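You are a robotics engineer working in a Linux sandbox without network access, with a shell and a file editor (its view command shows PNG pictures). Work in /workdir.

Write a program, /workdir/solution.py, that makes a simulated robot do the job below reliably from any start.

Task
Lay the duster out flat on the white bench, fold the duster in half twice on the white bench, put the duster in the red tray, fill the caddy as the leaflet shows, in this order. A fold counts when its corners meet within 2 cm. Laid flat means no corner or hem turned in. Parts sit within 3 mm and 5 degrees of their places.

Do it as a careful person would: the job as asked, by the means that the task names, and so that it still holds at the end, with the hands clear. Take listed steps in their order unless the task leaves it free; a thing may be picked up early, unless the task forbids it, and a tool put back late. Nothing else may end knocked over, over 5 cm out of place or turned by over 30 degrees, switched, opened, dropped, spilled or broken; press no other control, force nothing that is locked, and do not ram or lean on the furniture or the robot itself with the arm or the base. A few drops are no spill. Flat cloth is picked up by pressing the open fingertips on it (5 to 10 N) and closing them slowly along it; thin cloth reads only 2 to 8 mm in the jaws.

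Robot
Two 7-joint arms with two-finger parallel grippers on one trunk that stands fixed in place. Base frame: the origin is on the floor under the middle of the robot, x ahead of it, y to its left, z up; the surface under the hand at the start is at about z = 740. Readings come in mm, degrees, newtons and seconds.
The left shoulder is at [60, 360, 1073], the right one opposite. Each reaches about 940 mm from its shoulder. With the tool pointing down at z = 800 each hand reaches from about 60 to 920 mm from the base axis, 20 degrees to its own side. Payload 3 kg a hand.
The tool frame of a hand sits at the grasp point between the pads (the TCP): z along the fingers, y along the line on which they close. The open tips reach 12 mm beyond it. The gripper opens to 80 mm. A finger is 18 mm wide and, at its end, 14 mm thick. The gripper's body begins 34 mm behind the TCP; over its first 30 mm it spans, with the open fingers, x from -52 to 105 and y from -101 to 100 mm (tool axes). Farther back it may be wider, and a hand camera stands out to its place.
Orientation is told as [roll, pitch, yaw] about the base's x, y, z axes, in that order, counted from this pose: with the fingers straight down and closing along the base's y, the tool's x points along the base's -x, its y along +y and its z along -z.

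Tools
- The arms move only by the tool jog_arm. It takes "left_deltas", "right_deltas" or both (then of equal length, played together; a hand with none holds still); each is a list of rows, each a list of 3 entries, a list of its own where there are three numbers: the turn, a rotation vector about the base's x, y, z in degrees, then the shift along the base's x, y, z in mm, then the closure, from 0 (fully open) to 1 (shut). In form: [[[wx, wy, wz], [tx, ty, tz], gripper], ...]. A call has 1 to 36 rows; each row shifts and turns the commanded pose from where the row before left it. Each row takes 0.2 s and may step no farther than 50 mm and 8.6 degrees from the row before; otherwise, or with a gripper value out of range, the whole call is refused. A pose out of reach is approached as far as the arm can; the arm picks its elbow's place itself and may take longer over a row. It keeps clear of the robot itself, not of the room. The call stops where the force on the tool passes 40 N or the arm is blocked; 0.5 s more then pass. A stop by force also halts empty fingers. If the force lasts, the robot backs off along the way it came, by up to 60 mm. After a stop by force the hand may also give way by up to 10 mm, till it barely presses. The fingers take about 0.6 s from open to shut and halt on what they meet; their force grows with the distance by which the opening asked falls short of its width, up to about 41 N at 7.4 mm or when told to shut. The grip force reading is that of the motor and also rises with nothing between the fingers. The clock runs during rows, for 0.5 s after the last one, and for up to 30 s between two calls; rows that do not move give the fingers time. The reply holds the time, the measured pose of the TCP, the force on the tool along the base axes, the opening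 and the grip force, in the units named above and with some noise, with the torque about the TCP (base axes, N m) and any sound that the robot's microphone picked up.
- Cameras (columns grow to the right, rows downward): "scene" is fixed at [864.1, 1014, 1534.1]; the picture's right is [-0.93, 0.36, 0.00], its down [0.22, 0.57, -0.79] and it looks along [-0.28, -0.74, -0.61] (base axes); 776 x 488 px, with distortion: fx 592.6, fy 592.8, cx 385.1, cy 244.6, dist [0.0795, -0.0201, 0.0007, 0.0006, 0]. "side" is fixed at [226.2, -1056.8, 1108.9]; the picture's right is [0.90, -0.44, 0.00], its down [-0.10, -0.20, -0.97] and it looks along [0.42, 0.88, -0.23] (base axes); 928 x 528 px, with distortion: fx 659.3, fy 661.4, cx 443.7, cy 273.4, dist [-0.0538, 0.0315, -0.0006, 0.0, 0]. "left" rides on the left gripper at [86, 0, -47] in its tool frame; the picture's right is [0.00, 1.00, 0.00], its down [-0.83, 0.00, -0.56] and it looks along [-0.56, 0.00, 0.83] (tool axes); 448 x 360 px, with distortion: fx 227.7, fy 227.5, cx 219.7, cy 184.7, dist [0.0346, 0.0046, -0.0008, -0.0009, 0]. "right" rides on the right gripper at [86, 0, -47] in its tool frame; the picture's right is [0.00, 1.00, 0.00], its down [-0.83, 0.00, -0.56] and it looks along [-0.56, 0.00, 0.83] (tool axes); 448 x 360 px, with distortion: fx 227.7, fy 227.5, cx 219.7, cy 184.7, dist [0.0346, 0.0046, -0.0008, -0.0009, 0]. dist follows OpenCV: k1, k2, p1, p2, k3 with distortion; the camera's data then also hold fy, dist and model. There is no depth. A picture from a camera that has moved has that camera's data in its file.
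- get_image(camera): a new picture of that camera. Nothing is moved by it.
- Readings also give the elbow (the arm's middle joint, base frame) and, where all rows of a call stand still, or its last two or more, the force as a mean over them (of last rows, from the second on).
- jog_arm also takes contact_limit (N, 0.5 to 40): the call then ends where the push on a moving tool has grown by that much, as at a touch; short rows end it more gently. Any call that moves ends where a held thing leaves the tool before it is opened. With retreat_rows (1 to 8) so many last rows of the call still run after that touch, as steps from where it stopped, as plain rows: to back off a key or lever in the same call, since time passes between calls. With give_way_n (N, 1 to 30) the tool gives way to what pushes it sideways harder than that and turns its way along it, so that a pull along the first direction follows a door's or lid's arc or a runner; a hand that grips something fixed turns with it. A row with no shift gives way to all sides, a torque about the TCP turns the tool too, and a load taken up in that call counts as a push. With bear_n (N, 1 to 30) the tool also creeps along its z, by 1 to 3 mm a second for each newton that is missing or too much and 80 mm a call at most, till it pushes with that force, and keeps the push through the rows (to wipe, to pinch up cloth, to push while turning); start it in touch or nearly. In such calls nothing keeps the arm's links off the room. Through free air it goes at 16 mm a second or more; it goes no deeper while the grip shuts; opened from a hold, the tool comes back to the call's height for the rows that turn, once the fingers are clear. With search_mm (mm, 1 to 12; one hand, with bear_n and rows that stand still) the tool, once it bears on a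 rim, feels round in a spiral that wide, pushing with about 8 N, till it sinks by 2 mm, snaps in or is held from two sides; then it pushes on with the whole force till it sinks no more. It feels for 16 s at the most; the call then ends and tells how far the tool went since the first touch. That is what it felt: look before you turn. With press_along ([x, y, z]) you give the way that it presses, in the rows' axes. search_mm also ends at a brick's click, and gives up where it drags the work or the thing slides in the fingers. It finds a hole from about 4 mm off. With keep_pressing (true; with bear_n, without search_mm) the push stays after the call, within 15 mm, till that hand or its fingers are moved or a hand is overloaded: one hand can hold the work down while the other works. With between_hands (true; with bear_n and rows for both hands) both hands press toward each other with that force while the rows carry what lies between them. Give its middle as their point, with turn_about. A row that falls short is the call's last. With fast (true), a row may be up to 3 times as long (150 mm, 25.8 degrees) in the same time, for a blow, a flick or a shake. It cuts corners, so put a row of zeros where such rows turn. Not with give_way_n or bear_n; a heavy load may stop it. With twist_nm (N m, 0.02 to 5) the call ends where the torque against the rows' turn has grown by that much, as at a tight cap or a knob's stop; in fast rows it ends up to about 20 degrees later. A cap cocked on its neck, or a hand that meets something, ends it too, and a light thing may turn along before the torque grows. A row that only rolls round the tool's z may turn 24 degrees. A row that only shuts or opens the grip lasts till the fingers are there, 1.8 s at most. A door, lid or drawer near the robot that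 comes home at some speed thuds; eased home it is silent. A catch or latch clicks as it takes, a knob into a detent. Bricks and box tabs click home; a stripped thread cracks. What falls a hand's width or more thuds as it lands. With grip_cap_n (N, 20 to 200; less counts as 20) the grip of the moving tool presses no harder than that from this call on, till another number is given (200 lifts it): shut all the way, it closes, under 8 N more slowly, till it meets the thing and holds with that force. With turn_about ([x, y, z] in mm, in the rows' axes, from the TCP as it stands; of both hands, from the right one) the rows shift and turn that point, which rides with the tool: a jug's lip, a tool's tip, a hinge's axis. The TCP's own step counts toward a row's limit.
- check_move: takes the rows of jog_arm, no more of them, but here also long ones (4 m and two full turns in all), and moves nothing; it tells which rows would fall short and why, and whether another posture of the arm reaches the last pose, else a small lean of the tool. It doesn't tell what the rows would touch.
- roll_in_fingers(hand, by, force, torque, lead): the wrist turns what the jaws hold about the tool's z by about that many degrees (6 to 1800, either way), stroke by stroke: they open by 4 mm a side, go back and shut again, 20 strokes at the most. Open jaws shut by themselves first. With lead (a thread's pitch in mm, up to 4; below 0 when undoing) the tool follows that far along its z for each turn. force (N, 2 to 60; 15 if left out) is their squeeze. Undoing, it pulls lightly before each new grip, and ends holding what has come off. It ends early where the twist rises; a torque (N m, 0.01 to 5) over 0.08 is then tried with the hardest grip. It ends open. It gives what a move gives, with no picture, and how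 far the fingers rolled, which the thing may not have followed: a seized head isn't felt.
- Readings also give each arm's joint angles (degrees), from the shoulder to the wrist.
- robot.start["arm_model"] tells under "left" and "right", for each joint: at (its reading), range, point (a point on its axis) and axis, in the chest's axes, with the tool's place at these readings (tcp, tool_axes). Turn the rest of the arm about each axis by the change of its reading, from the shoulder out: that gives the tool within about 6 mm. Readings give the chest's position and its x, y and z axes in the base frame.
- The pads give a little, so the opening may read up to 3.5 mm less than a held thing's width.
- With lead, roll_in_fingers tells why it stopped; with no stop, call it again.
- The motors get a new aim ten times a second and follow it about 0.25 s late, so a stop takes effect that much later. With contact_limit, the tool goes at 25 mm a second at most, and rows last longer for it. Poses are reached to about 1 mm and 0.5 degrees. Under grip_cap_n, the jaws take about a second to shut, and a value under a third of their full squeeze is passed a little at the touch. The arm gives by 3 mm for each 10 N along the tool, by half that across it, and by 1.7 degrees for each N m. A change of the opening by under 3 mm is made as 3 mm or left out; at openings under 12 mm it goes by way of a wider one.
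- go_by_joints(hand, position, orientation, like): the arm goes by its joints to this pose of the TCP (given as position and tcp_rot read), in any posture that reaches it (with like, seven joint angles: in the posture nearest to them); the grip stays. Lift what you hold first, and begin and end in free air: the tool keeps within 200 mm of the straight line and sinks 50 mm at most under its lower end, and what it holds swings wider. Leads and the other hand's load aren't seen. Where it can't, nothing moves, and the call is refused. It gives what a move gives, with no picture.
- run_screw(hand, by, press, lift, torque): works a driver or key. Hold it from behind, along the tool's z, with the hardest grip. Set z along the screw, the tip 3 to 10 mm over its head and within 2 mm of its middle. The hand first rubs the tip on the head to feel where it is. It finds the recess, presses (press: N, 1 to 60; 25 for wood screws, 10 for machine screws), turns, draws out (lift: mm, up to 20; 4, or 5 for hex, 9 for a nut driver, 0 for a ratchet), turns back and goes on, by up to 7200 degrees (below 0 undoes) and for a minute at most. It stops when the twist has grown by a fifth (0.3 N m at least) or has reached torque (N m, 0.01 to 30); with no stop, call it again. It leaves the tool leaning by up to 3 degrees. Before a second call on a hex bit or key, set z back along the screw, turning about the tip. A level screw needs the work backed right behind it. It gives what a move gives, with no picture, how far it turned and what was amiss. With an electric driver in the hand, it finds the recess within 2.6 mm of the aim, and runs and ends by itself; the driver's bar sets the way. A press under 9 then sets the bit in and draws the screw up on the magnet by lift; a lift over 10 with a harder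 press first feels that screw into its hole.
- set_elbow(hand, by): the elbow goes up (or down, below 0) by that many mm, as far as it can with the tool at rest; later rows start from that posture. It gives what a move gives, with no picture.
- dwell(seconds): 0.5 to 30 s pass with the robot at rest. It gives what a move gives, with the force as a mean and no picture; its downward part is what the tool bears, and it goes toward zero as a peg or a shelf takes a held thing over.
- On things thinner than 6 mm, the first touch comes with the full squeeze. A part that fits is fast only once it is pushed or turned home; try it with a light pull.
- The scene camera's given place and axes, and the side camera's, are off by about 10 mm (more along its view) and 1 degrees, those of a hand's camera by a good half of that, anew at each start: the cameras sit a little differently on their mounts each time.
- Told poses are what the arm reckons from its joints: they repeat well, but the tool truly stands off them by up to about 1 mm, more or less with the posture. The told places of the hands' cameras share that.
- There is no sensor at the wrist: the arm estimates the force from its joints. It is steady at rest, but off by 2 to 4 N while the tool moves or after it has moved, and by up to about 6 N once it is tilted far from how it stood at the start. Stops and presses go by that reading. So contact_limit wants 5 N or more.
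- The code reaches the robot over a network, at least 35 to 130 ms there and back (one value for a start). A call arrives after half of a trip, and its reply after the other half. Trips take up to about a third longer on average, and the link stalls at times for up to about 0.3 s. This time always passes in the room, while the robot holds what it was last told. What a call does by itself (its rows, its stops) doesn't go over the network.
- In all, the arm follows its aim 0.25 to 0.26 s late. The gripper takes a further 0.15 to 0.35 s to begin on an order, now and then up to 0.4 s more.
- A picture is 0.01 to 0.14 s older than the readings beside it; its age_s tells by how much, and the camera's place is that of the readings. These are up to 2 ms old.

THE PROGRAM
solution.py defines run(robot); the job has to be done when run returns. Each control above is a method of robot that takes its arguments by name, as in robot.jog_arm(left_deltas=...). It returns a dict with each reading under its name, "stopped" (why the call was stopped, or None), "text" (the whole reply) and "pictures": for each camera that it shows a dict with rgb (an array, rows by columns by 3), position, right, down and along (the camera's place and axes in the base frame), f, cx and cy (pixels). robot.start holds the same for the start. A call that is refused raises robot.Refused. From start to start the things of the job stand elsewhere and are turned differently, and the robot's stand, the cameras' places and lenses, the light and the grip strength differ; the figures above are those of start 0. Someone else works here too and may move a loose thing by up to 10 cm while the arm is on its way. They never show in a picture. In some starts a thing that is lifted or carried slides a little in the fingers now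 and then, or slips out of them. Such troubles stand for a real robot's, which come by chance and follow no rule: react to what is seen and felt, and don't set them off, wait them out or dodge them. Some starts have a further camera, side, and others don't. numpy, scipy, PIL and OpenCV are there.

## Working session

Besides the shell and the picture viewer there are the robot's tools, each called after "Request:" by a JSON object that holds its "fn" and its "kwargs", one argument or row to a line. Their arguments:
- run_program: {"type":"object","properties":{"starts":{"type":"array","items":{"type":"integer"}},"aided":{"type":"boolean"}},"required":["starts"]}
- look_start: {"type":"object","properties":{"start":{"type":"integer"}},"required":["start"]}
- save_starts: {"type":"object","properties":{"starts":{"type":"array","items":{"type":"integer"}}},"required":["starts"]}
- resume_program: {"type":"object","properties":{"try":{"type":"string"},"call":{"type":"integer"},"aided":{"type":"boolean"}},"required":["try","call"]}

Start 0 reads:
time: 0.0
left_position: [531.5, 413.0, 1001.1]
left_tcp_rot: [0.0, 0.1, 0.1]
left_wrist_force: [0.0, 0.0, 0.0]
left_torque: [0.0, 0.0, 0.0]
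left_grip_width: 80.0
left_finger_force: 0.1
left_joint angles: [-6.9, -7.2, 0.5, 138.1, 0.1, 49.2, -6.4]
left_elbow: [102.0, 363.9, 1397.0]
right_position: [480.9, -65.5, 1024.0]
right_tcp_rot: [0.0, 0.0, -0.1]
right_wrist_force: [0.0, 0.0, 0.0]
right_torque: [0.0, 0.0, 0.0]
right_grip_width: 80.0
right_finger_force: 0.0
right_joint angles: [26.9, -2.7, 8.0, 129.0, 0.5, 53.6, 34.7]
right_elbow: [113.9, -319.9, 1391.9]
chest position: [-0.2, -0.0, 1073.0]
chest axes: [[1.0, 0.0, 0.0], [0.0, 1.0, 0.0], [0.0, 0.0, 1.0]]
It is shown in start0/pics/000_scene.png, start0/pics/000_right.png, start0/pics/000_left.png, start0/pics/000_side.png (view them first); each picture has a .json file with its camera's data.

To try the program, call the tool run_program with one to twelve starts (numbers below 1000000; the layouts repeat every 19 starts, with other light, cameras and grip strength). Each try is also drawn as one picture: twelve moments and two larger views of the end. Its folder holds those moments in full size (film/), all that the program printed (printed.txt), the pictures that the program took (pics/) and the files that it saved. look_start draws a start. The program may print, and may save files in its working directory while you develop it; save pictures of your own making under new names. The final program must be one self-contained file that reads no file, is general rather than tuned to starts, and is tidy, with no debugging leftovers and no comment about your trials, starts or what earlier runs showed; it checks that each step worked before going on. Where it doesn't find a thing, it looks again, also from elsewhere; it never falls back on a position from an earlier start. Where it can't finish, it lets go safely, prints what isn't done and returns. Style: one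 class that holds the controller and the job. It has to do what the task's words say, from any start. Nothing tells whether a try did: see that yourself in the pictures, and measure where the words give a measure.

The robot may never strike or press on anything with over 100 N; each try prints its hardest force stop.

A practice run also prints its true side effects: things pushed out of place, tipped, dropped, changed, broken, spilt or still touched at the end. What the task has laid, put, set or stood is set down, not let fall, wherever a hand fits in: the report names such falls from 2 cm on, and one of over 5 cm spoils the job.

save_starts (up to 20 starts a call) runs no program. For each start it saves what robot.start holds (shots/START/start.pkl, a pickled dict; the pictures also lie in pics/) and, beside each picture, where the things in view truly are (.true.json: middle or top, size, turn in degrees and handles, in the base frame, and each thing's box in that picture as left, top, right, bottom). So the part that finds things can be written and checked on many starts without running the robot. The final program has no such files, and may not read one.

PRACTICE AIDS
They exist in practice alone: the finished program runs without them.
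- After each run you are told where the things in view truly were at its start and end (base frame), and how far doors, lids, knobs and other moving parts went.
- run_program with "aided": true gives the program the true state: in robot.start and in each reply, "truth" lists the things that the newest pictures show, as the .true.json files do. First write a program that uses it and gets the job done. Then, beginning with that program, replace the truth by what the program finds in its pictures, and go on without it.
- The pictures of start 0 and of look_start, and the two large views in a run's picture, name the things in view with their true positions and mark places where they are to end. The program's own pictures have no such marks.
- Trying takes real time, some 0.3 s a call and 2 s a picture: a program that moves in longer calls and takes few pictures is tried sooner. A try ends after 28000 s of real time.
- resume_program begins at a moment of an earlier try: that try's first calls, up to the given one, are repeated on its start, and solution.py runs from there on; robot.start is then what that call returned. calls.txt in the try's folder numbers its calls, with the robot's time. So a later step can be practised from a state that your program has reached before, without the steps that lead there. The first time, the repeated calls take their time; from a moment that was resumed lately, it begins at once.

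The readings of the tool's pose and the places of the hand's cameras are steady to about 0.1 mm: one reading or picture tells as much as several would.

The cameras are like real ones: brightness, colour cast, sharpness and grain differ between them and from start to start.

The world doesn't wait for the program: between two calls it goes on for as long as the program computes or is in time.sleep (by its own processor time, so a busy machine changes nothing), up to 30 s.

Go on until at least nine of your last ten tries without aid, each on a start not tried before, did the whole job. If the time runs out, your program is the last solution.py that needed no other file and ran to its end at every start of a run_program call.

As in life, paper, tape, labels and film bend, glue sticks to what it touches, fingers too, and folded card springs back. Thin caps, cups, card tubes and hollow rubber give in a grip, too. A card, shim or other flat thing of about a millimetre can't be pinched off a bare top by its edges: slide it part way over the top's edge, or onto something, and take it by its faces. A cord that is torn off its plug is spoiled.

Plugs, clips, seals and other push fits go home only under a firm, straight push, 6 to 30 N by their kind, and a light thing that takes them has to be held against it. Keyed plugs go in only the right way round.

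```bash
cd /workdir; ls -laR . | head -50; cat start0/pics/*.json | head -200; nproc; free -g; python3 --version
```

```text
.:
total 16
drwxr-xr-x  4 agent agent 4096 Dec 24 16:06 .
drwxr-xr-x 22 root  root  4096 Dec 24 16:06 ..
drwxr-xr-x  2 agent agent 4096 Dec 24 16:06 pics
drwxr-xr-x  3 agent agent 4096 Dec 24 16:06 start0

./pics:
total 8
drwxr-xr-x 2 agent agent 4096 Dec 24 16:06 .
drwxr-xr-x 4 agent agent 4096 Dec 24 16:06 ..

./start0:
total 12
drwxr-xr-x 3 agent agent 4096 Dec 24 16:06 .
drwxr-xr-x 4 agent agent 4096 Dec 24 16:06 ..
drwxr-xr-x 2 agent agent 4096 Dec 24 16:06 pics

./start0/pics:
total 1600
drwxr-xr-x 2 agent agent   4096 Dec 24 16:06 .
drwxr-xr-x 3 agent agent   4096 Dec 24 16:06 ..
-rw-r--r-- 1 agent agent    271 Jan  1  1970 000_left.json
-rw-r--r-- 1 agent agent 223654 Jan  1  1970 000_left.png
-rw-r--r-- 1 agent agent    273 Jan  1  1970 000_right.json
-rw-r--r-- 1 agent agent 205077 Jan  1  1970 000_right.png
-rw-r--r-- 1 agent agent    273 Jan  1  1970 000_scene.json
-rw-r--r-- 1 agent agent 611246 Jan  1  1970 000_scene.png
-rw-r--r-- 1 agent agent    270 Jan  1  1970 000_side.json
-rw-r--r-- 1 agent agent 564031 Jan  1  1970 000_side.png
{"position": [446.4, 413.0, 1049.2], "right": [-0.0017, 1.0, 0.0003], "down": [0.8279, 0.0012, 0.5608], "along": [0.5608, 0.0012, -0.8279], "f": 227.7, "cx": 219.7, "cy": 184.7, "fy": 227.5, "dist": [0.0346, 0.0046, -0.0008, -0.0009, 0], "model": "radial", "age_s": 0.04}{"position": [394.5, -64.2, 1071.5], "right": [0.0015, 1.0, 0.0005], "down": [0.8276, -0.0015, 0.5614], "along": [0.5614, -0.0005, -0.8276], "f": 227.7, "cx": 219.7, "cy": 184.7, "fy": 227.5, "dist": [0.0346, 0.0046, -0.0008, -0.0009, 0], "model": "radial", "age_s": 0.037}{"position": [864.1, 1014.0, 1534.1], "right": [-0.9342, 0.3568,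 0.0], "down": [0.2192, 0.574, -0.789], "along": [-0.2815, -0.7371, -0.6144], "f": 592.6, "cx": 385.1, "cy": 244.6, "fy": 592.8, "dist": [0.0795, -0.0201, 0.0007, 0.0006, 0], "model": "radial", "age_s": 0.062}{"position": [226.2, -1056.8, 1108.9], "right": [0.9, -0.4358, 0.0], "down": [-0.099, -0.2045, -0.9738], "along": [0.4244, 0.8765, -0.2272], "f": 659.3, "cx": 443.7, "cy": 273.4, "fy": 661.4, "dist": [-0.0538, 0.0315, -0.0006, 0.0, 0], "model": "radial", "age_s": 0.081}2
               total        used        free      shared  buff/cache   available
Mem:               3           0           3           0           0           3
Swap:              0           0           0
Python 3.13.15
```

View /workdir/start0/pics/000_scene.png

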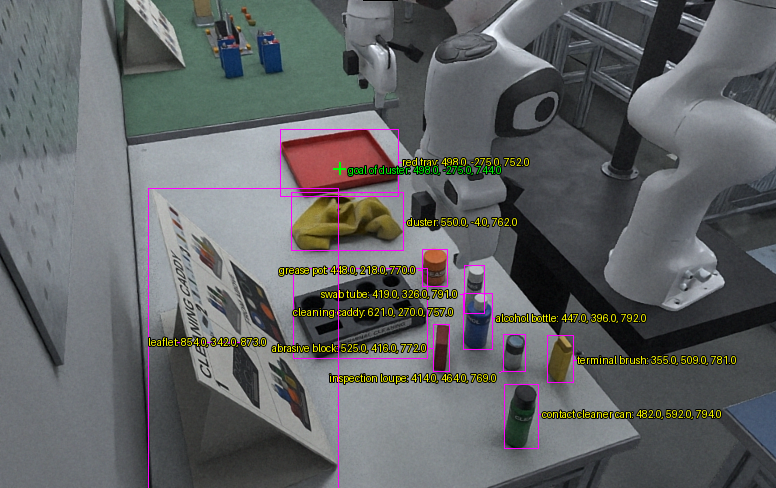

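View /workdir/start0/pics/000_right.png

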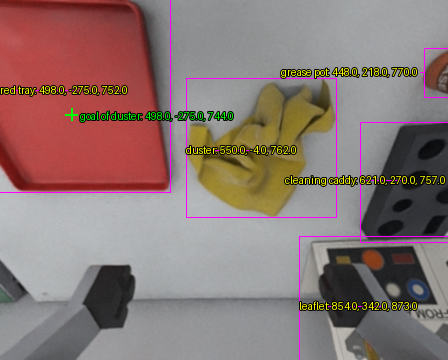

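View /workdir/start0/pics/000_left.png

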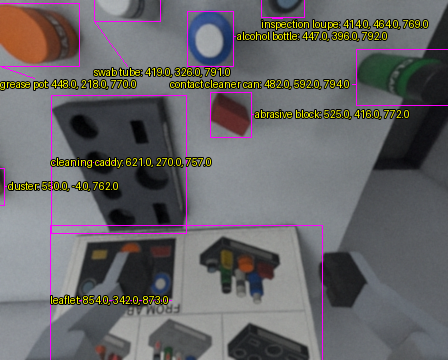

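View /workdir/start0/pics/000_side.png

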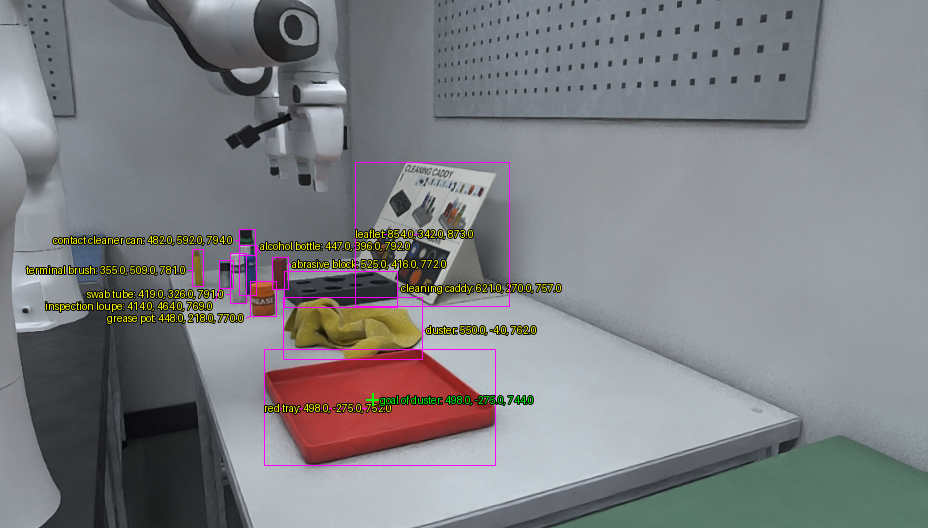

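Request:
{"fn": "save_starts", "kwargs": {
  "starts": [0,1,2,3,4,5,6,7,8,9,10,11,12,13,14,15,16,17,18]
}}

```text
shots/0: start.pkl, pics/000_scene.true.json, pics/000_right.true.json, pics/000_left.true.json, pics/000_side.true.json
shots/1: start.pkl, pics/000_scene.true.json, pics/000_right.true.json, pics/000_left.true.json, pics/000_side.true.json
shots/2: start.pkl, pics/000_scene.true.json, pics/000_right.true.json, pics/000_left.true.json, pics/000_side.true.json
shots/3: start.pkl, pics/000_scene.true.json, pics/000_right.true.json, pics/000_left.true.json, pics/000_side.true.json
shots/4: start.pkl, pics/000_scene.true.json, pics/000_right.true.json, pics/000_left.true.json, pics/000_side.true.json
shots/5: start.pkl, pics/000_scene.true.json, pics/000_right.true.json, pics/000_left.true.json, pics/000_side.true.json
shots/6: start.pkl, pics/000_scene.true.json, pics/000_right.true.json, pics/000_left.true.json, pics/000_side.true.json
shots/7: start.pkl, pics/000_scene.true.json, pics/000_right.true.json, pics/000_left.true.json, pics/000_side.true.json
shots/8: start.pkl, pics/000_scene.true.json, pics/000_right.true.json, pics/000_left.true.json, pics/000_side.true.json
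shots/9: start.pkl, pics/000_scene.true.json, pics/000_right.true.json, pics/000_left.true.json, pics/000_side.true.json
shots/10: start.pkl, pics/000_scene.true.json, pics/000_right.true.json, pics/000_left.true.json, pics/000_side.true.json
shots/11: start.pkl, pics/000_scene.true.json, pics/000_right.true.json, pics/000_left.true.json, pics/000_side.true.json
shots/12: start.pkl, pics/000_scene.true.json, pics/000_right.true.json, pics/000_left.true.json, pics/000_side.true.json
shots/13: start.pkl, pics/000_scene.true.json, pics/000_right.true.json, pics/000_left.true.json, pics/000_side.true.json
shots/14: start.pkl, pics/000_scene.true.json, pics/000_right.true.json, pics/000_left.true.json, pics/000_side.true.json
shots/15: start.pkl, pics/000_scene.true.json, pics/000_right.true.json, pics/000_left.true.json, pics/000_side.true.json
shots/16: start.pkl, pics/000_scene.true.json, pics/000_right.true.json, pics/000_left.true.json, pics/000_side.true.json
shots/17: start.pkl, pics/000_scene.true.json, pics/000_right.true.json, pics/000_left.true.json, pics/000_side.true.json
shots/18: start.pkl, pics/000_scene.true.json, pics/000_right.true.json, pics/000_left.true.json, pics/000_side.true.json
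```

```bash
cd /workdir; ls -R shots | head -40; pip list 2>/dev/null
```

```text
shots:
0
1
10
11
12
13
14
15
16
17
18
2
3
4
5
6
7
8
9

shots/0:
pics
start.pkl

shots/0/pics:
000_left.json
000_left.png
000_left.true.json
000_right.json
000_right.png
000_right.true.json
000_scene.json
000_scene.png
000_scene.true.json
000_side.json
000_side.png
000_side.true.json

shots/1:
```

```bash
cd /workdir; python3 -c "
import pickle, json
s=pickle.load(open('shots/0/start.pkl','rb'))
for k,v in s.items():
    if k!='pictures': print(k, ':', v)
for k,v in s['pictures'].items(): print(k, {a:(b if a!='rgb' else b.shape) for a,b in v.items()})
"; cat shots/0/pics/000_scene.true.json; python3 -c "
import cv2, scipy, numpy, PIL; print(cv2.__version__, scipy.__version__, numpy.__version__, PIL.__version__)
import pkgutil; print([m.name for m in pkgutil.iter_modules() if 'site-packages' in str(m.module_finder) or 'dist-packages' in str(m.module_finder)])"; which gcc g++ cc
```

```text
stopped : None
text : time: 0.0
left_position: [531.5, 413.0, 1001.1]
left_tcp_rot: [0.0, 0.1, 0.1]
left_wrist_force: [0.0, 0.0, 0.0]
left_torque: [0.0, 0.0, 0.0]
left_grip_width: 80.0
left_finger_force: 0.1
left_joint angles: [-6.9, -7.2, 0.5, 138.1, 0.1, 49.2, -6.4]
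left_elbow: [102.0, 363.9, 1397.0]
right_position: [480.9, -65.5, 1024.0]
right_tcp_rot: [0.0, 0.0, -0.1]
right_wrist_force: [0.0, 0.0, 0.0]
right_torque: [0.0, 0.0, 0.0]
right_grip_width: 80.0
right_finger_force: 0.0
right_joint angles: [26.9, -2.7, 8.0, 129.0, 0.5, 53.6, 34.7]
right_elbow: [113.9, -319.9, 1391.9]
chest position: [-0.2, -0.0, 1073.0]
chest axes: [[1.0, 0.0, 0.0], [0.0, 1.0, 0.0], [0.0, 0.0, 1.0]]
time : 0.0
left_position : [531.5, 413.0, 1001.1]
left_tcp_rot : [0.0, 0.1, 0.1]
left_wrist_force : [0.0, 0.0, 0.0]
left_torque : [0.0, 0.0, 0.0]
left_grip_width : 80.0
left_finger_force : 0.1
left_joint angles : [-6.9, -7.2, 0.5, 138.1, 0.1, 49.2, -6.4]
left_elbow : [102.0, 363.9, 1397.0]
right_position : [480.9, -65.5, 1024.0]
right_tcp_rot : [0.0, 0.0, -0.1]
right_wrist_force : [0.0, 0.0, 0.0]
right_torque : [0.0, 0.0, 0.0]
right_grip_width : 80.0
right_finger_force : 0.0
right_joint angles : [26.9, -2.7, 8.0, 129.0, 0.5, 53.6, 34.7]
right_elbow : [113.9, -319.9, 1391.9]
chest position : [-0.2, -0.0, 1073.0]
chest axes : [[1.0, 0.0, 0.0], [0.0, 1.0, 0.0], [0.0, 0.0, 1.0]]
arm_model : {'left': {'at': [-6.95, -7.24, 0.54, 138.09, 0.09, 49.2, -6.42], 'range': [[-164.0, 164.0], [-99.0, 99.0], [-164.0, 164.0], [6.0, 174.0], [-164.0, 164.0], [-33.0, 179.0], [-209.0, 119.0]], 'point': [[60.0, 360.0, 0.0], [60.0, 360.0, 0.0], [20.5, 355.2, 313.5], [101.8, 364.3, 323.9], [444.1, 403.0, 135.1], [444.1, 403.0, 135.1], [531.4, 412.9, 28.0]], 'axis': [[0.0, 0.0, -1.0], [-0.1209, 0.9927, 0.0], [0.125, 0.0152, -0.992], [-0.1117, 0.9937, 0.0012], [-0.7516, -0.0853, 0.6541], [-0.1128, 0.9936, -0.0001], [0.0009, 0.0002, 1.0]], 'slides': [False, False, False, False, False, False, False], 'tcp': [531.3, 412.9, -72.0], 'tool_axes': [[-1.0, -0.001, 0.0009], [-0.001, 1.0, -0.0002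], [-0.0009, -0.0002, -1.0]]}, 'right': {'at': [26.92, -2.67, 7.98, 129.05, 0.47, 53.6, 34.74], 'range': [[-164.0, 164.0], [-99.0, 99.0], [-164.0, 164.0], [6.0, 174.0], [-164.0, 164.0], [-33.0, 179.0], [-209.0, 119.0]], 'point': [[60.0, -360.0, 0.0], [60.0, -360.0, 0.0], [46.9, -366.7, 315.7], [114.4, -319.5, 319.5], [408.7, -115.5, 158.0], [408.7, -115.5, 158.0], [481.1, -65.5, 51.0]], 'axis': [[0.0, 0.0, 1.0], [-0.4528, 0.8916, 0.0], [-0.0416, -0.0211, 0.9989], [-0.5721, 0.8202, -0.0065], [0.6623, 0.4573, -0.5935], [-0.5681, 0.8229, 0.0001], [-0.0001, 0.0, -1.0]], 'slides': [False, False, False, False, False, False, False], 'tcp': [481.1, -65.5, -49.0], 'tool_axes': [[-1.0, 0.002, 0.0001], [0.002, 1.0, 0.0], [-0.0001, 0.0, -1.0]]}}
scene {'position': array([ 864.1, 1014. , 1534.1]), 'right': array([-0.9342,  0.3568,  0.    ]), 'down': array([ 0.2192,  0.574 , -0.789 ]), 'along': array([-0.2815, -0.7371, -0.6144]), 'f': 592.6, 'cx': 385.1, 'cy': 244.6, 'fy': 592.8, 'dist': array([ 0.0795, -0.0201,  0.0007,  0.0006,  0.    ]), 'model': 'radial', 'age_s': 0.062, 'rgb': (488, 776, 3)}
right {'position': array([ 394.5,  -64.2, 1071.5]), 'right': array([1.5e-03, 1.0e+00, 5.0e-04]), 'down': array([ 0.8276, -0.0015,  0.5614]), 'along': array([ 5.614e-01, -5.000e-04, -8.276e-01]), 'f': 227.7, 'cx': 219.7, 'cy': 184.7, 'fy': 227.5, 'dist': array([ 0.0346,  0.0046, -0.0008, -0.0009,  0.    ]), 'model': 'radial', 'age_s': 0.037, 'rgb': (360, 448, 3)}
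left {'position': array([ 446.4,  413. , 1049.2]), 'right': array([-1.7e-03,  1.0e+00,  3.0e-04]), 'down': array([0.8279, 0.0012, 0.5608]), 'along': array([ 0.5608,  0.0012, -0.8279]), 'f': 227.7, 'cx': 219.7, 'cy': 184.7, 'fy': 227.5, 'dist': array([ 0.0346,  0.0046, -0.0008, -0.0009,  0.    ]), 'model': 'radial', 'age_s': 0.04, 'rgb': (360, 448, 3)}
side {'position': array([  226.2, -1056.8,  1108.9]), 'right': array([ 0.9   , -0.4358,  0.    ]), 'down': array([-0.099 , -0.2045, -0.9738]), 'along': array([ 0.4244,  0.8765, -0.2272]), 'f': 659.3, 'cx': 443.7, 'cy': 273.4, 'fy': 661.4, 'dist': array([-0.0538,  0.0315, -0.0006,  0.    ,  0.    ]), 'model': 'radial', 'age_s': 0.081, 'rgb': (528, 928, 3)}
{"time_s": 0.0, "things": [{"name": "duster", "centre": [550.0, -4.0, 762.0], "corners": [[452.0, 65.0, 750.0], [515.0, -110.0, 741.0], [656.0, -66.0, 744.0], [669.0, 41.0, 741.0]], "top_z": 815.0, "own_corners": [[452.0, 65.0, 750.0], [511.0, -35.0, 742.0], [512.0, -84.0, 755.0], [622.0, 50.0, 741.0]], "lies_open": 0.28, "box": [291, 192, 403, 250]}, {"name": "white bench", "top": [648.0, 50.0, 740.0], "size": [1180.0, 680.0], "yaw": -90.0}, {"name": "red tray", "top": [498.0, -275.0, 744.0], "size": [232.0, 232.0], "yaw": -90.0}, {"name": "cleaning caddy", "centre": [621.0, 270.0, 757.0], "size": [210.0, 128.0, 34.0], "yaw": -176.0, "tilt": 0, "foot_top_z": [740.0, 774.0], "box": [293, 268, 427, 358]}, {"name": "alcohol bottle", "centre": [447.0, 396.0, 792.0], "size": [40.0, 40.0, 105.0], "yaw": -6.0, "tilt": 0, "foot_top_z": [740.0, 845.0], "box": [463, 293, 492, 349]}, {"name": "swab tube", "centre": [419.0, 326.0, 791.0], "size": [27.0, 27.0, 102.0], "yaw": 10.0, "tilt": 0, "foot_top_z": [740.0, 842.0], "box": [464, 265, 484, 313]}, {"name": "contact cleaner can", "centre":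 [482.0, 592.0, 794.0], "size": [34.0, 34.0, 108.0], "yaw": -78.0, "tilt": 0, "foot_top_z": [740.0, 848.0], "box": [504, 384, 538, 448]}, {"name": "inspection loupe", "centre": [414.0, 464.0, 769.0], "size": [30.0, 30.0, 58.0], "yaw": 41.0, "tilt": 0, "foot_top_z": [740.0, 798.0], "box": [503, 334, 525, 371]}, {"name": "abrasive block", "centre": [525.0, 416.0, 772.0], "size": [44.0, 20.0, 65.0], "yaw": -118.0, "tilt": 0, "foot_top_z": [740.0, 805.0], "box": [433, 324, 449, 371]}, {"name": "grease pot", "centre": [448.0, 218.0, 770.0], "size": [45.0, 45.0, 60.0], "yaw": 63.0, "tilt": 0, "foot_top_z": [740.0, 800.0], "box": [422, 249, 447, 286]}, {"name": "terminal brush", "centre": [355.0, 509.0, 781.0], "size": [30.0, 16.0, 82.0], "yaw": -93.0, "tilt": 0, "foot_top_z": [740.0, 822.0], "box": [547, 335, 573, 382]}, {"name": "red tray", "centre": [498.0, -275.0, 752.0], "size": [245.0, 245.0, 25.0], "yaw": -90.0, "tilt": 0, "foot_top_z": [740.0, 765.0], "box": [280, 129, 398, 196]}, {"name": "leaflet", "centre": [854.0, 342.0, 873.0], "size": [420.0, 193.0, 265.0], "yaw": -87.0, "tilt": 0, "foot_top_z": [740.0, 1005.0], "box": [148, 188, 338, 492]}]}4.12.0 1.16.1 2.3.5 12.3.0
['OpenGL', 'PIL', 'absl', 'etils', 'fsspec', 'glfw', 'importlib_resources', 'mujoco', 'numpy', 'scipy', 'typing_extensions', 'zipp']which: no gcc in (/usr/local/sbin:/usr/local/bin:/usr/sbin:/usr/bin:/sbin:/bin)
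which: no g++ in (/usr/local/sbin:/usr/local/bin:/usr/sbin:/usr/bin:/sbin:/bin)
which: no cc in (/usr/local/sbin:/usr/local/bin:/usr/sbin:/usr/bin:/sbin:/bin)
```

```bash
cd /workdir; mkdir -p v; cat > mont.py <<'E'
import sys, cv2, numpy as np
def mont(files, out, cols=3, scale=1.0, labels=None):
    ims=[cv2.imread(f) if isinstance(f,str) else f for f in files]
    ims=[cv2.resize(i,None,fx=scale,fy=scale,interpolation=cv2.INTER_AREA if scale<1 else cv2.INTER_CUBIC) for i in ims]
    h=max(i.shape[0] for i in ims); w=max(i.shape[1] for i in ims)
    rows=(len(ims)+cols-1)//cols
    M=np.zeros((rows*h,cols*w,3),np.uint8)
    for k,i in enumerate(ims):
        if i.ndim==2: i=cv2.cvtColor(i,cv2.COLOR_GRAY2BGR)
        i=i.copy()
        lab=labels[k] if labels else (files[k].split('/')[-1][:-4] if isinstance(files[k],str) else '')
        cv2.putText(i,str(lab),(4,14),0,0.45,(0,255,255),1)
        M[(k//cols)*h:(k//cols)*h+i.shape[0],(k%cols)*w:(k%cols)*w+i.shape[1]]=i
    cv2.imwrite(out,M)
if __name__=='__main__':
    mont(sys.argv[4:],sys.argv[1],int(sys.argv[2]),float(sys.argv[3]))
E
python3 -c "
from mont import *
mont([f'shots/{i}/pics/000_scene.png' for i in range(1,10)],'v/a.png',3,0.8,list(range(1,10)))
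mont([f'shots/{i}/pics/000_scene.png' for i in range(10,19)],'v/b.png',3,0.8,list(range(10,19)))
"
```

```text
(no output)
```

View /workdir/v/a.png

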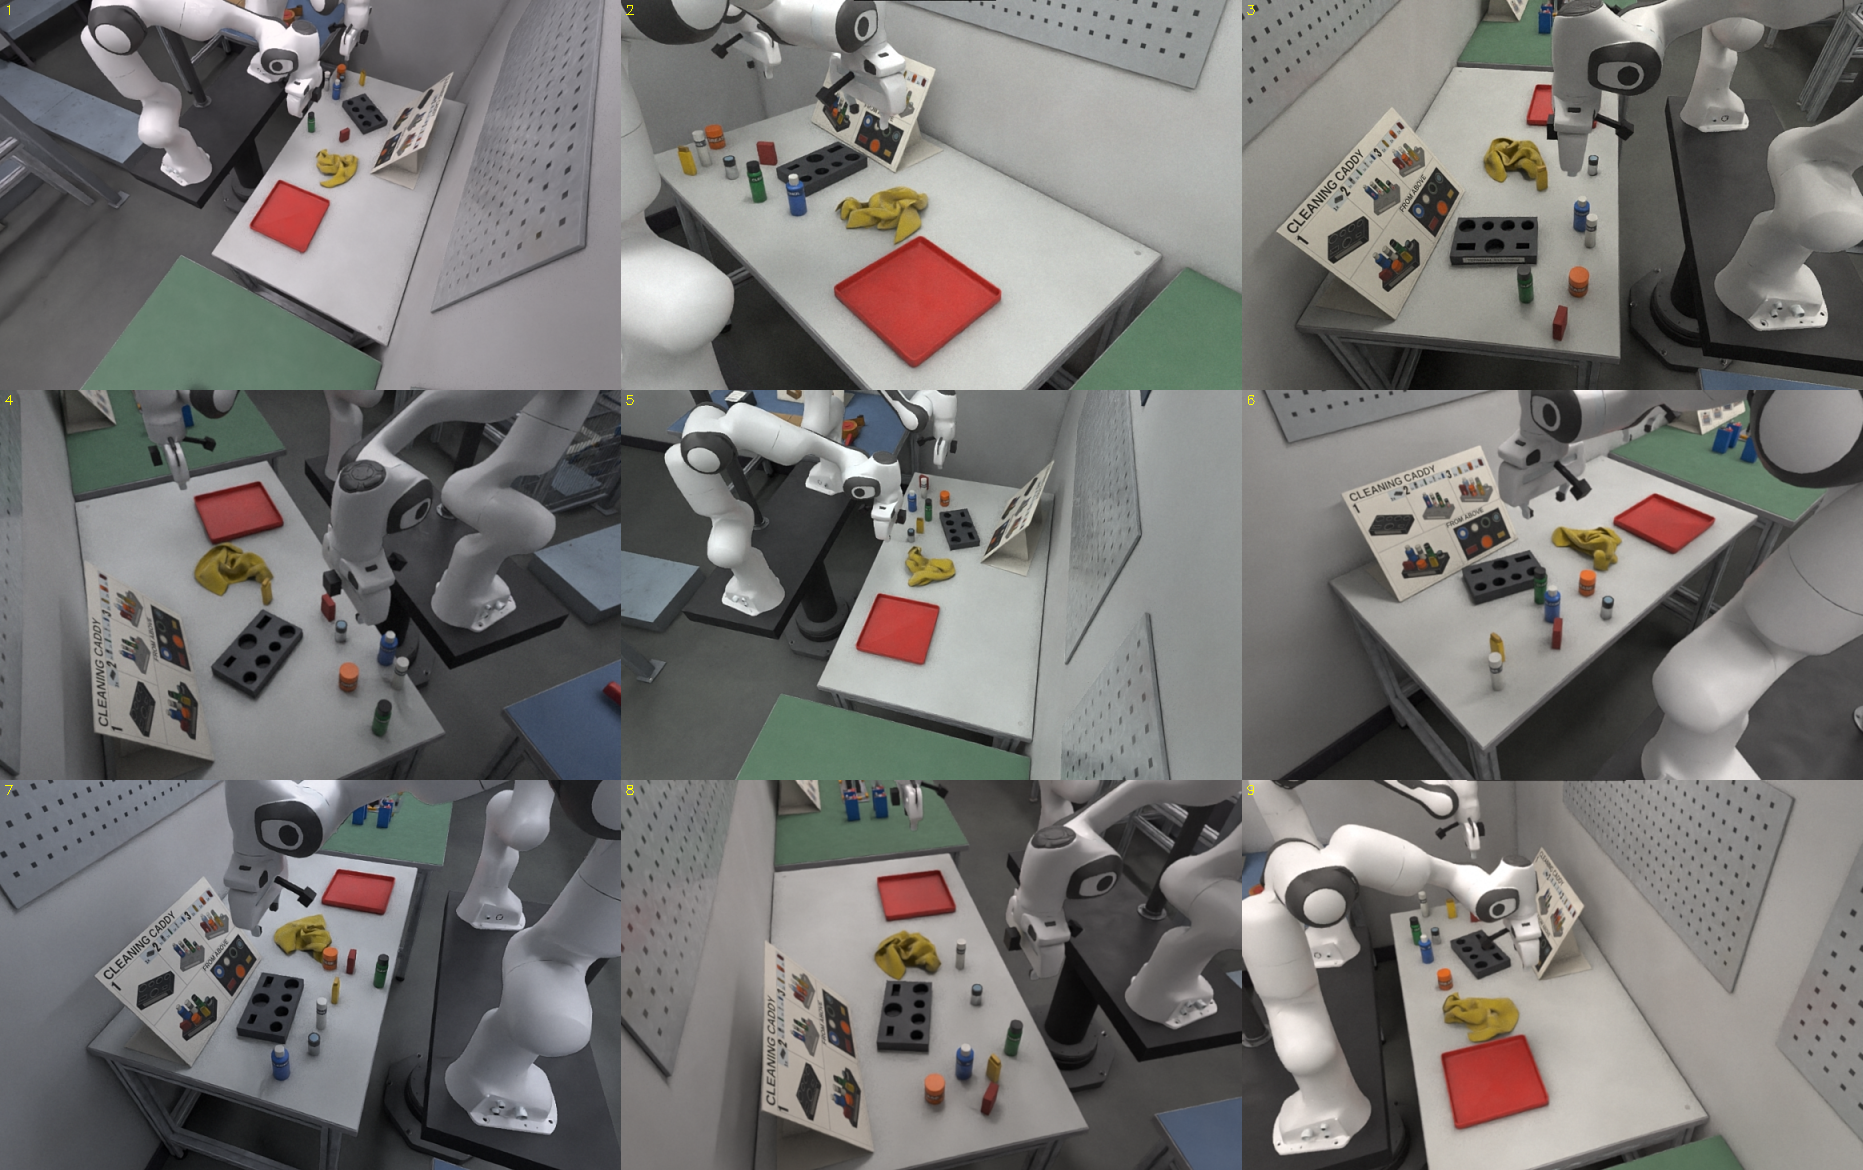

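View /workdir/v/b.png

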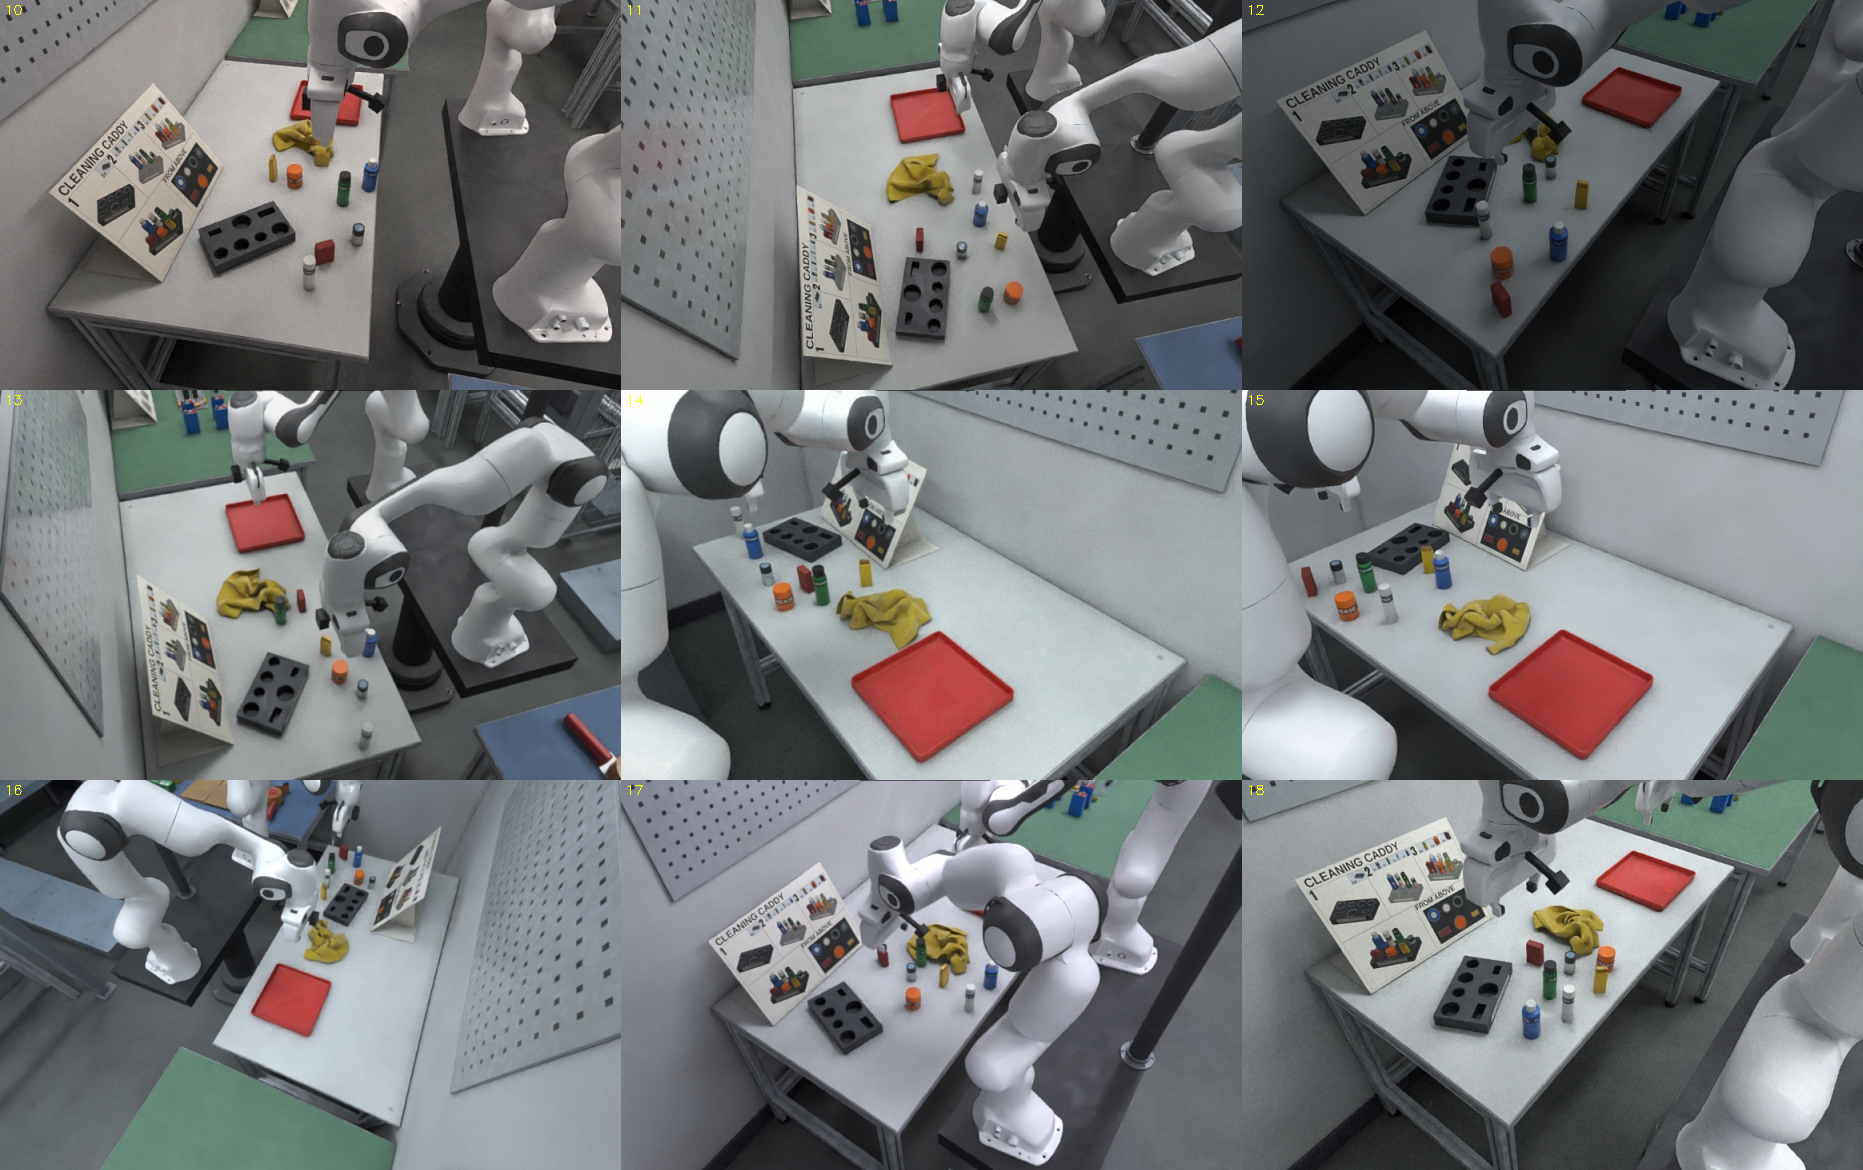

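```bash
cd /workdir; cat > truth.py <<'E'
import json,glob,pickle
def truth(i):
    T={}
    for f in sorted(glob.glob(f'shots/{i}/pics/*.true.json')):
        for t in json.load(open(f))['things']:
            k=t['name']+('_top' if 'top' in t else '')
            T.setdefault(k,t)
    return T
if __name__=='__main__':
  for i in range(19):
    T=truth(i); s=pickle.load(open(f'shots/{i}/start.pkl','rb'))
    print(i,'bench',T['white bench_top']['top'],T['white bench_top']['yaw'],'tray',T['red tray']['centre'][:2],T['red tray']['yaw'],'caddy',T['cleaning caddy']['centre'][:2],T['cleaning caddy']['yaw'],'leaf',T['leaflet']['centre'][:2],T['leaflet']['yaw'],'dust',T['duster']['centre'],T['duster']['lies_open'], 'chest',s['chest position'])
    print('     ',{k.split()[-1]:[int(x) for x in v['centre'][:2]] for k,v in T.items() if k.split()[-1] in 'bottle tube can loupe block pot brush'.split()}, s['left_position'],s['right_position'])
E
python3 truth.py; python3 -c "
from truth import *
S={}
for i in range(19):
    for k,v in truth(i).items(): S.setdefault(k,set()).add(tuple(v.get('size',[])))
print(S)
for i in range(19): print(truth(i)['duster']['own_corners'], truth(i)['duster']['top_z'])
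"
```

```text
0 bench [648.0, 50.0, 740.0] -90.0 tray [498.0, -275.0] -90.0 caddy [621.0, 270.0] -176.0 leaf [854.0, 342.0] -87.0 dust [550.0, -4.0, 762.0] 0.28 chest [-0.2, -0.0, 1073.0]
      {'bottle': [447, 396], 'tube': [419, 326], 'can': [482, 592], 'loupe': [414, 464], 'block': [525, 416], 'pot': [448, 218], 'brush': [355, 509]} [531.5, 413.0, 1001.1] [480.9, -65.5, 1024.0]
1 bench [698.0, -50.0, 740.0] -90.0 tray [548.0, -375.0] -90.0 caddy [615.0, 269.0] 142.0 leaf [860.0, 168.0] -90.0 dust [618.0, -84.0, 762.0] 0.21 chest [0.1, -0.0, 1072.9]
      {'bottle': [440, 329], 'tube': [372, 362], 'can': [422, 74], 'loupe': [432, 415], 'block': [587, 87], 'pot': [399, 484], 'brush': [522, 475]} [509.3, 281.1, 1052.1] [478.7, -78.6, 1051.4]
2 bench [648.0, -50.0, 740.0] -90.0 tray [498.0, -375.0] -90.0 caddy [627.0, 150.0] -177.0 leaf [866.0, 223.0] -90.0 dust [625.0, -122.0, 760.0] 0.24 chest [-0.1, 0.0, 1072.8]
      {'bottle': [479, 39], 'tube': [410, 399], 'can': [435, 150], 'loupe': [435, 295], 'block': [541, 294], 'pot': [480, 481], 'brush': [360, 384]} [593.2, 357.9, 987.6] [571.8, -142.9, 1041.2]
{'duster': {()}, 'white bench_top': {(1180.0, 680.0)}, 'red tray_top': {(232.0, 232.0)}, 'cleaning caddy': {(210.0, 128.0, 34.0)}, 'alcohol bottle': {(40.0, 40.0, 105.0)}, 'swab tube': {(27.0, 27.0, 102.0)}, 'contact cleaner can': {(34.0, 34.0, 108.0)}, 'inspection loupe': {(30.0, 30.0, 58.0)}, 'abrasive block': {(44.0, 20.0, 65.0)}, 'grease pot': {(45.0, 45.0, 60.0)}, 'terminal brush': {(30.0, 16.0, 82.0)}, 'red tray': {(245.0, 245.0, 25.0)}, 'leaflet': {(420.0, 193.0, 265.0)}}
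[[452.0, 65.0, 750.0], [511.0, -35.0, 742.0], [512.0, -84.0, 755.0], [622.0, 50.0, 741.0]] 815.0
[[515.0, -71.0, 747.0], [587.0, -127.0, 741.0], [587.0, -180.0, 749.0], [633.0, 16.0, 741.0]] 804.0
[[535.0, -35.0, 753.0], [558.0, -129.0, 742.0], [564.0, -223.0, 744.0], [697.0, -52.0, 741.0]] 800.0
[[586.0, -3.0, 756.0], [635.0, -62.0, 741.0], [648.0, -121.0, 763.0], [695.0, 54.0, 741.0]] 811.0
[[490.0, 55.0, 741.0], [559.0, -33.0, 741.0], [547.0, -68.0, 751.0], [652.0, 66.0, 741.0]] 808.0
[[524.0, -16.0, 752.0], [551.0, -94.0, 742.0], [565.0, -138.0, 741.0], [667.0, -25.0, 741.0]] 810.0
[[518.0, 3.0, 746.0], [578.0, -75.0, 754.0], [577.0, -117.0, 745.0], [719.0, 10.0, 741.0]] 814.0
[[516.0, 68.0, 741.0], [571.0, -38.0, 741.0], [597.0, -191.0, 741.0], [631.0, 47.0, 741.0]] 809.0
[[589.0, 96.0, 752.0], [617.0, 19.0, 755.0], [612.0, -38.0, 741.0], [725.0, 128.0, 741.0]] 810.0
[[359.0, -64.0, 752.0], [406.0, -143.0, 757.0], [414.0, -190.0, 756.0], [524.0, -72.0, 741.0]] 808.0
[[550.0, -24.0, 741.0], [583.0, -131.0, 741.0], [564.0, -223.0, 742.0], [707.0, -76.0, 741.0]] 808.0
[[540.0, 79.0, 751.0], [565.0, -13.0, 742.0], [547.0, -124.0, 748.0], [746.0, 44.0, 741.0]] 809.0
[[584.0, 146.0, 745.0], [614.0, 53.0, 741.0], [631.0, 34.0, 751.0], [733.0, 156.0, 741.0]] 815.0
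[[553.0, 67.0, 760.0], [603.0, -29.0, 757.0], [617.0, -88.0, 774.0], [732.0, 54.0, 741.0]] 815.0
[[516.0, 66.0, 750.0], [580.0, -25.0, 741.0], [570.0, -126.0, 741.0], [670.0, 80.0, 741.0]] 806.0
[[501.0, -14.0, 744.0], [537.0, -103.0, 749.0], [525.0, -145.0, 746.0], [631.0, -17.0, 741.0]] 808.0
[[486.0, 46.0, 759.0], [504.0, -37.0, 742.0], [513.0, -95.0, 773.0], [628.0, 65.0, 741.0]] 812.0
[[382.0, -2.0, 757.0], [453.0, -66.0, 750.0], [462.0, -127.0, 758.0], [541.0, 44.0, 741.0]] 812.0
[[547.0, 38.0, 754.0], [589.0, -32.0, 741.0], [573.0, -69.0, 741.0], [720.0, 55.0, 741.0]] 813.0Traceback (most recent call last):
  File "/workdir/truth.py", line 12, in <module>
    print(i,'bench',T['white bench_top']['top'],T['white bench_top']['yaw'],'tray',T['red tray']['centre'][:2],T['red tray']['yaw'],'caddy',T['cleaning caddy']['centre'][:2],T['cleaning caddy']['yaw'],'leaf',T['leaflet']['centre'][:2],T['leaflet']['yaw'],'dust',T['duster']['centre'],T['duster']['lies_open'], 'chest',s['chest position'])
                                                                                                                                                                                                                ~^^^^^^^^^^^
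KeyError: 'leaflet'
```

```bash
cd /workdir; python3 -c "
from truth import *
for i in range(19):
    T=truth(i); s=pickle.load(open(f'shots/{i}/start.pkl','rb'))
    g=lambda k:([int(x) for x in T[k]['centre'][:2]],T[k].get('yaw')) if k in T else None
    print(i,'bench',T['white bench_top']['top'][:2],T['white bench_top']['yaw'],'tray',g('red tray'),'caddy',g('cleaning caddy'),'leaf',g('leaflet'),'dust',g('duster'))
    print('     ',{k.split()[-1]:[int(x) for x in v['centre'][:2]] for k,v in T.items() if k.split()[-1] in 'bottle tube can loupe block pot brush'.split()}, s['left_position'],s['right_position'], s['pictures']['left']['f'])
"
python3 -c "
from mont import *
mont([f'shots/{i}/pics/000_right.png' for i in range(0,19)],'v/a.png',5,0.85,list(range(0,19)))
"
```

```text
0 bench [648.0, 50.0] -90.0 tray ([498, -275], -90.0) caddy ([621, 270], -176.0) leaf ([854, 342], -87.0) dust ([550, -4], None)
      {'bottle': [447, 396], 'tube': [419, 326], 'can': [482, 592], 'loupe': [414, 464], 'block': [525, 416], 'pot': [448, 218], 'brush': [355, 509]} [531.5, 413.0, 1001.1] [480.9, -65.5, 1024.0] 227.7
1 bench [698.0, -50.0] -90.0 tray ([548, -375], -90.0) caddy ([615, 269], 142.0) leaf ([860, 168], -90.0) dust ([618, -84], None)
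      {'bottle': [440, 329], 'tube': [372, 362], 'can': [422, 74], 'loupe': [432, 415], 'block': [587, 87], 'pot': [399, 484], 'brush': [522, 475]} [509.3, 281.1, 1052.1] [478.7, -78.6, 1051.4] 227.7
2 bench [648.0, -50.0] -90.0 tray ([498, -375], -90.0) caddy ([627, 150], -177.0) leaf ([866, 223], -90.0) dust ([625, -122], None)
      {'bottle': [479, 39], 'tube': [410, 399], 'can': [435, 150], 'loupe': [435, 295], 'block': [541, 294], 'pot': [480, 481], 'brush': [360, 384]} [593.2, 357.9, 987.6] [571.8, -142.9, 1041.2] 227.7
3 bench [698.0, -50.0] -90.0 tray ([548, -375], -90.0) caddy ([662, 286], -173.0) leaf None dust ([673, -46], None)
      {'bottle': [450, 202], 'tube': [423, 260], 'can': [561, 433], 'loupe': [428, -21], 'block': [476, 505], 'pot': [444, 399], 'brush': [573, 63]} [471.1, 290.7, 1054.4] [492.8, -189.8, 1085.1] 227.7
4 bench [648.0, 50.0] -90.0 tray ([498, -275], -90.0) caddy ([615, 296], 35.0) leaf None dust ([583, -17], None)
      {'bottle': [328, 433], 'tube': [339, 507], 'can': [431, 587], 'loupe': [403, 330], 'block': [401, 247], 'pot': [445, 458], 'brush': [536, 133]} [452.4, 443.7, 1039.2] [669.6, -113.3, 1037.0] 227.7
5 bench [748.0, -50.0] -90.0 tray ([598, -375], -90.0) caddy ([704, 179], 116.0) leaf ([953, 213], -98.0) dust ([614, -78], None)
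      {'bottle': [466, 270], 'tube': [494, 371], 'can': [554, 224], 'loupe': [516, 74], 'block': [478, 438], 'pot': [601, 347], 'brush': [539, 133]} [594.2, 310.3, 1002.2] [514.2, -147.3, 1009.9] 227.7
6 bench [698.0, 0.0] -90.0 tray ([548, -325], -90.0) caddy ([701, 246], 70.0) leaf None dust ([617, -48], None)
      {'bottle': [502, 254], 'tube': [438, 487], 'can': [570, 231], 'loupe': [408, 149], 'block': [434, 304], 'pot': [507, 113], 'brush': [496, 439]} [507.4, 275.1, 1084.6] [607.1, -179.1, 1075.8] 227.7
7 bench [648.0, -50.0] -90.0 tray ([498, -375], -90.0) caddy ([595, 293], 95.0) leaf ([809, 313], -91.0) dust ([589, -24], None)
      {'bottle': [500, 473], 'tube': [451, 308], 'can': [332, 104], 'loupe': [445, 389], 'block': [427, 66], 'pot': [493, 70], 'brush': [440, 205]} [576.9, 317.4, 1074.7] [545.5, -157.6, 1095.9] 227.7
8 bench [748.0, 50.0] -90.0 tray ([598, -275], -90.0) caddy ([729, 270], 75.0) leaf None dust ([676, 35], None)
      {'bottle': [626, 464], 'tube': [537, 111], 'can': [494, 430], 'loupe': [531, 255], 'block': [595, 558], 'pot': [707, 508], 'brush': [563, 491]} [472.2, 368.1, 997.6] [618.7, -194.3, 1071.8] 227.7
9 bench [598.0, -50.0] -90.0 tray ([448, -375], -90.0) caddy ([528, 171], 105.0) leaf ([780, 196], -89.0) dust ([452, -127], None)
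      {'bottle': [351, 209], 'tube': [381, 494], 'can': [332, 322], 'loupe': [395, 305], 'block': [563, 401], 'pot': [388, 53], 'brush': [477, 453]} [565.6, 375.9, 1053.9] [586.1, -200.1, 1012.0] 227.7
10 bench [748.0, -50.0] -90.0 tray ([598, -375], -90.0) caddy ([720, 296], 38.0) leaf None dust ([624, -121], None)
      {'bottle': [424, 51], 'tube': [543, 407], 'can': [493, 125], 'loupe': [443, 259], 'block': [518, 330], 'pot': [640, 71], 'brush': [708, 56]} [535.5, 222.5, 1058.8] [574.1, -187.2, 1060.5] 227.7
11 bench [698.0, 0.0] -90.0 tray ([548, -325], -90.0) caddy ([706, 382], 72.0) leaf None dust ([617, -5], None)
      {'bottle': [485, 178], 'tube': [462, 60], 'can': [551, 440], 'loupe': [571, 275], 'block': [684, 214], 'pot': [469, 431], 'brush': [451, 275]} [454.5, 289.0, 992.4] [507.5, -91.3, 1019.7] 227.7
12 bench [698.0, 50.0] -90.0 tray ([548, -275], -90.0) caddy ([692, 369], -61.0) leaf None dust ([670, 71], None)
      {'bottle': [384, 392], 'tube': [554, 440], 'can': [542, 288], 'loupe': [551, 186], 'block': [401, 565], 'pot': [457, 496], 'brush': [424, 233]} [473.7, 401.6, 1021.2] [638.3, -137.6, 1054.8] 227.7
13 bench [698.0, 0.0] -90.0 tray ([548, -325], -90.0) caddy ([687, 360], -128.0) leaf None dust ([653, 4], None)
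      {'bottle': [385, 302], 'tube': [496, 564], 'can': [603, 117], 'loupe': [453, 428], 'block': [527, 83], 'pot': [495, 359], 'brush': [507, 269]} [535.9, 419.0, 1070.0] [616.7, -101.0, 1093.3] 227.7
14 bench [698.0, 50.0] -90.0 tray ([548, -275], -90.0) caddy ([620, 453], 106.0) leaf ([835, 369], -92.0) dust ([607, -3], None)
      {'bottle': [478, 474], 'tube': [490, 606], 'can': [523, 145], 'loupe': [450, 317], 'block': [518, 225], 'pot': [440, 192], 'brush': [653, 139]} [438.8, 306.4, 1000.3] [602.3, -20.5, 1046.9] 227.7
15 bench [698.0, -50.0] -90.0 tray ([548, -375], -90.0) caddy ([685, 331], -168.0) leaf None dust ([581, -89], None)
      {'bottle': [634, 122], 'tube': [456, 105], 'can': [500, 257], 'loupe': [473, 355], 'block': [400, 366], 'pot': [403, 201], 'brush': [653, 202]} [468.4, 258.1, 1008.9] [581.7, -205.9, 1079.0] 227.7
16 bench [698.0, 0.0] -90.0 tray ([548, -325], -90.0) caddy ([584, 216], -98.0) leaf ([819, 330], -87.0) dust ([564, -25], None)
      {'bottle': [543, 504], 'tube': [454, 303], 'can': [436, 405], 'loupe': [656, 380], 'block': [457, 531], 'pot': [588, 391], 'brush': [465, 228]} [494.2, 352.3, 1038.4] [535.1, -173.2, 1013.0] 227.7
17 bench [598.0, -50.0] -90.0 tray ([448, -375], -90.0) caddy ([583, 359], -18.0) leaf ([833, 282], -91.0) dust ([489, -39], None)
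      {'bottle': [295, 4], 'tube': [302, 119], 'can': [524, 51], 'loupe': [514, 118], 'block': [630, 114], 'pot': [447, 201], 'brush': [417, 80]} [485.4, 221.0, 1029.1] [504.7, -206.9, 1005.0] 227.7
18 bench [748.0, -50.0] -90.0 tray ([598, -375], -90.0) caddy ([682, 345], -65.0) leaf None dust ([638, -7], None)
      {'bottle': [502, 349], 'tube': [463, 261], 'can': [541, 229], 'loupe': [551, 128], 'block': [646, 156], 'pot': [484, 61], 'brush': [451, 141]} [546.2, 327.9, 1087.6] [536.1, -211.5, 1050.8] 227.7
```

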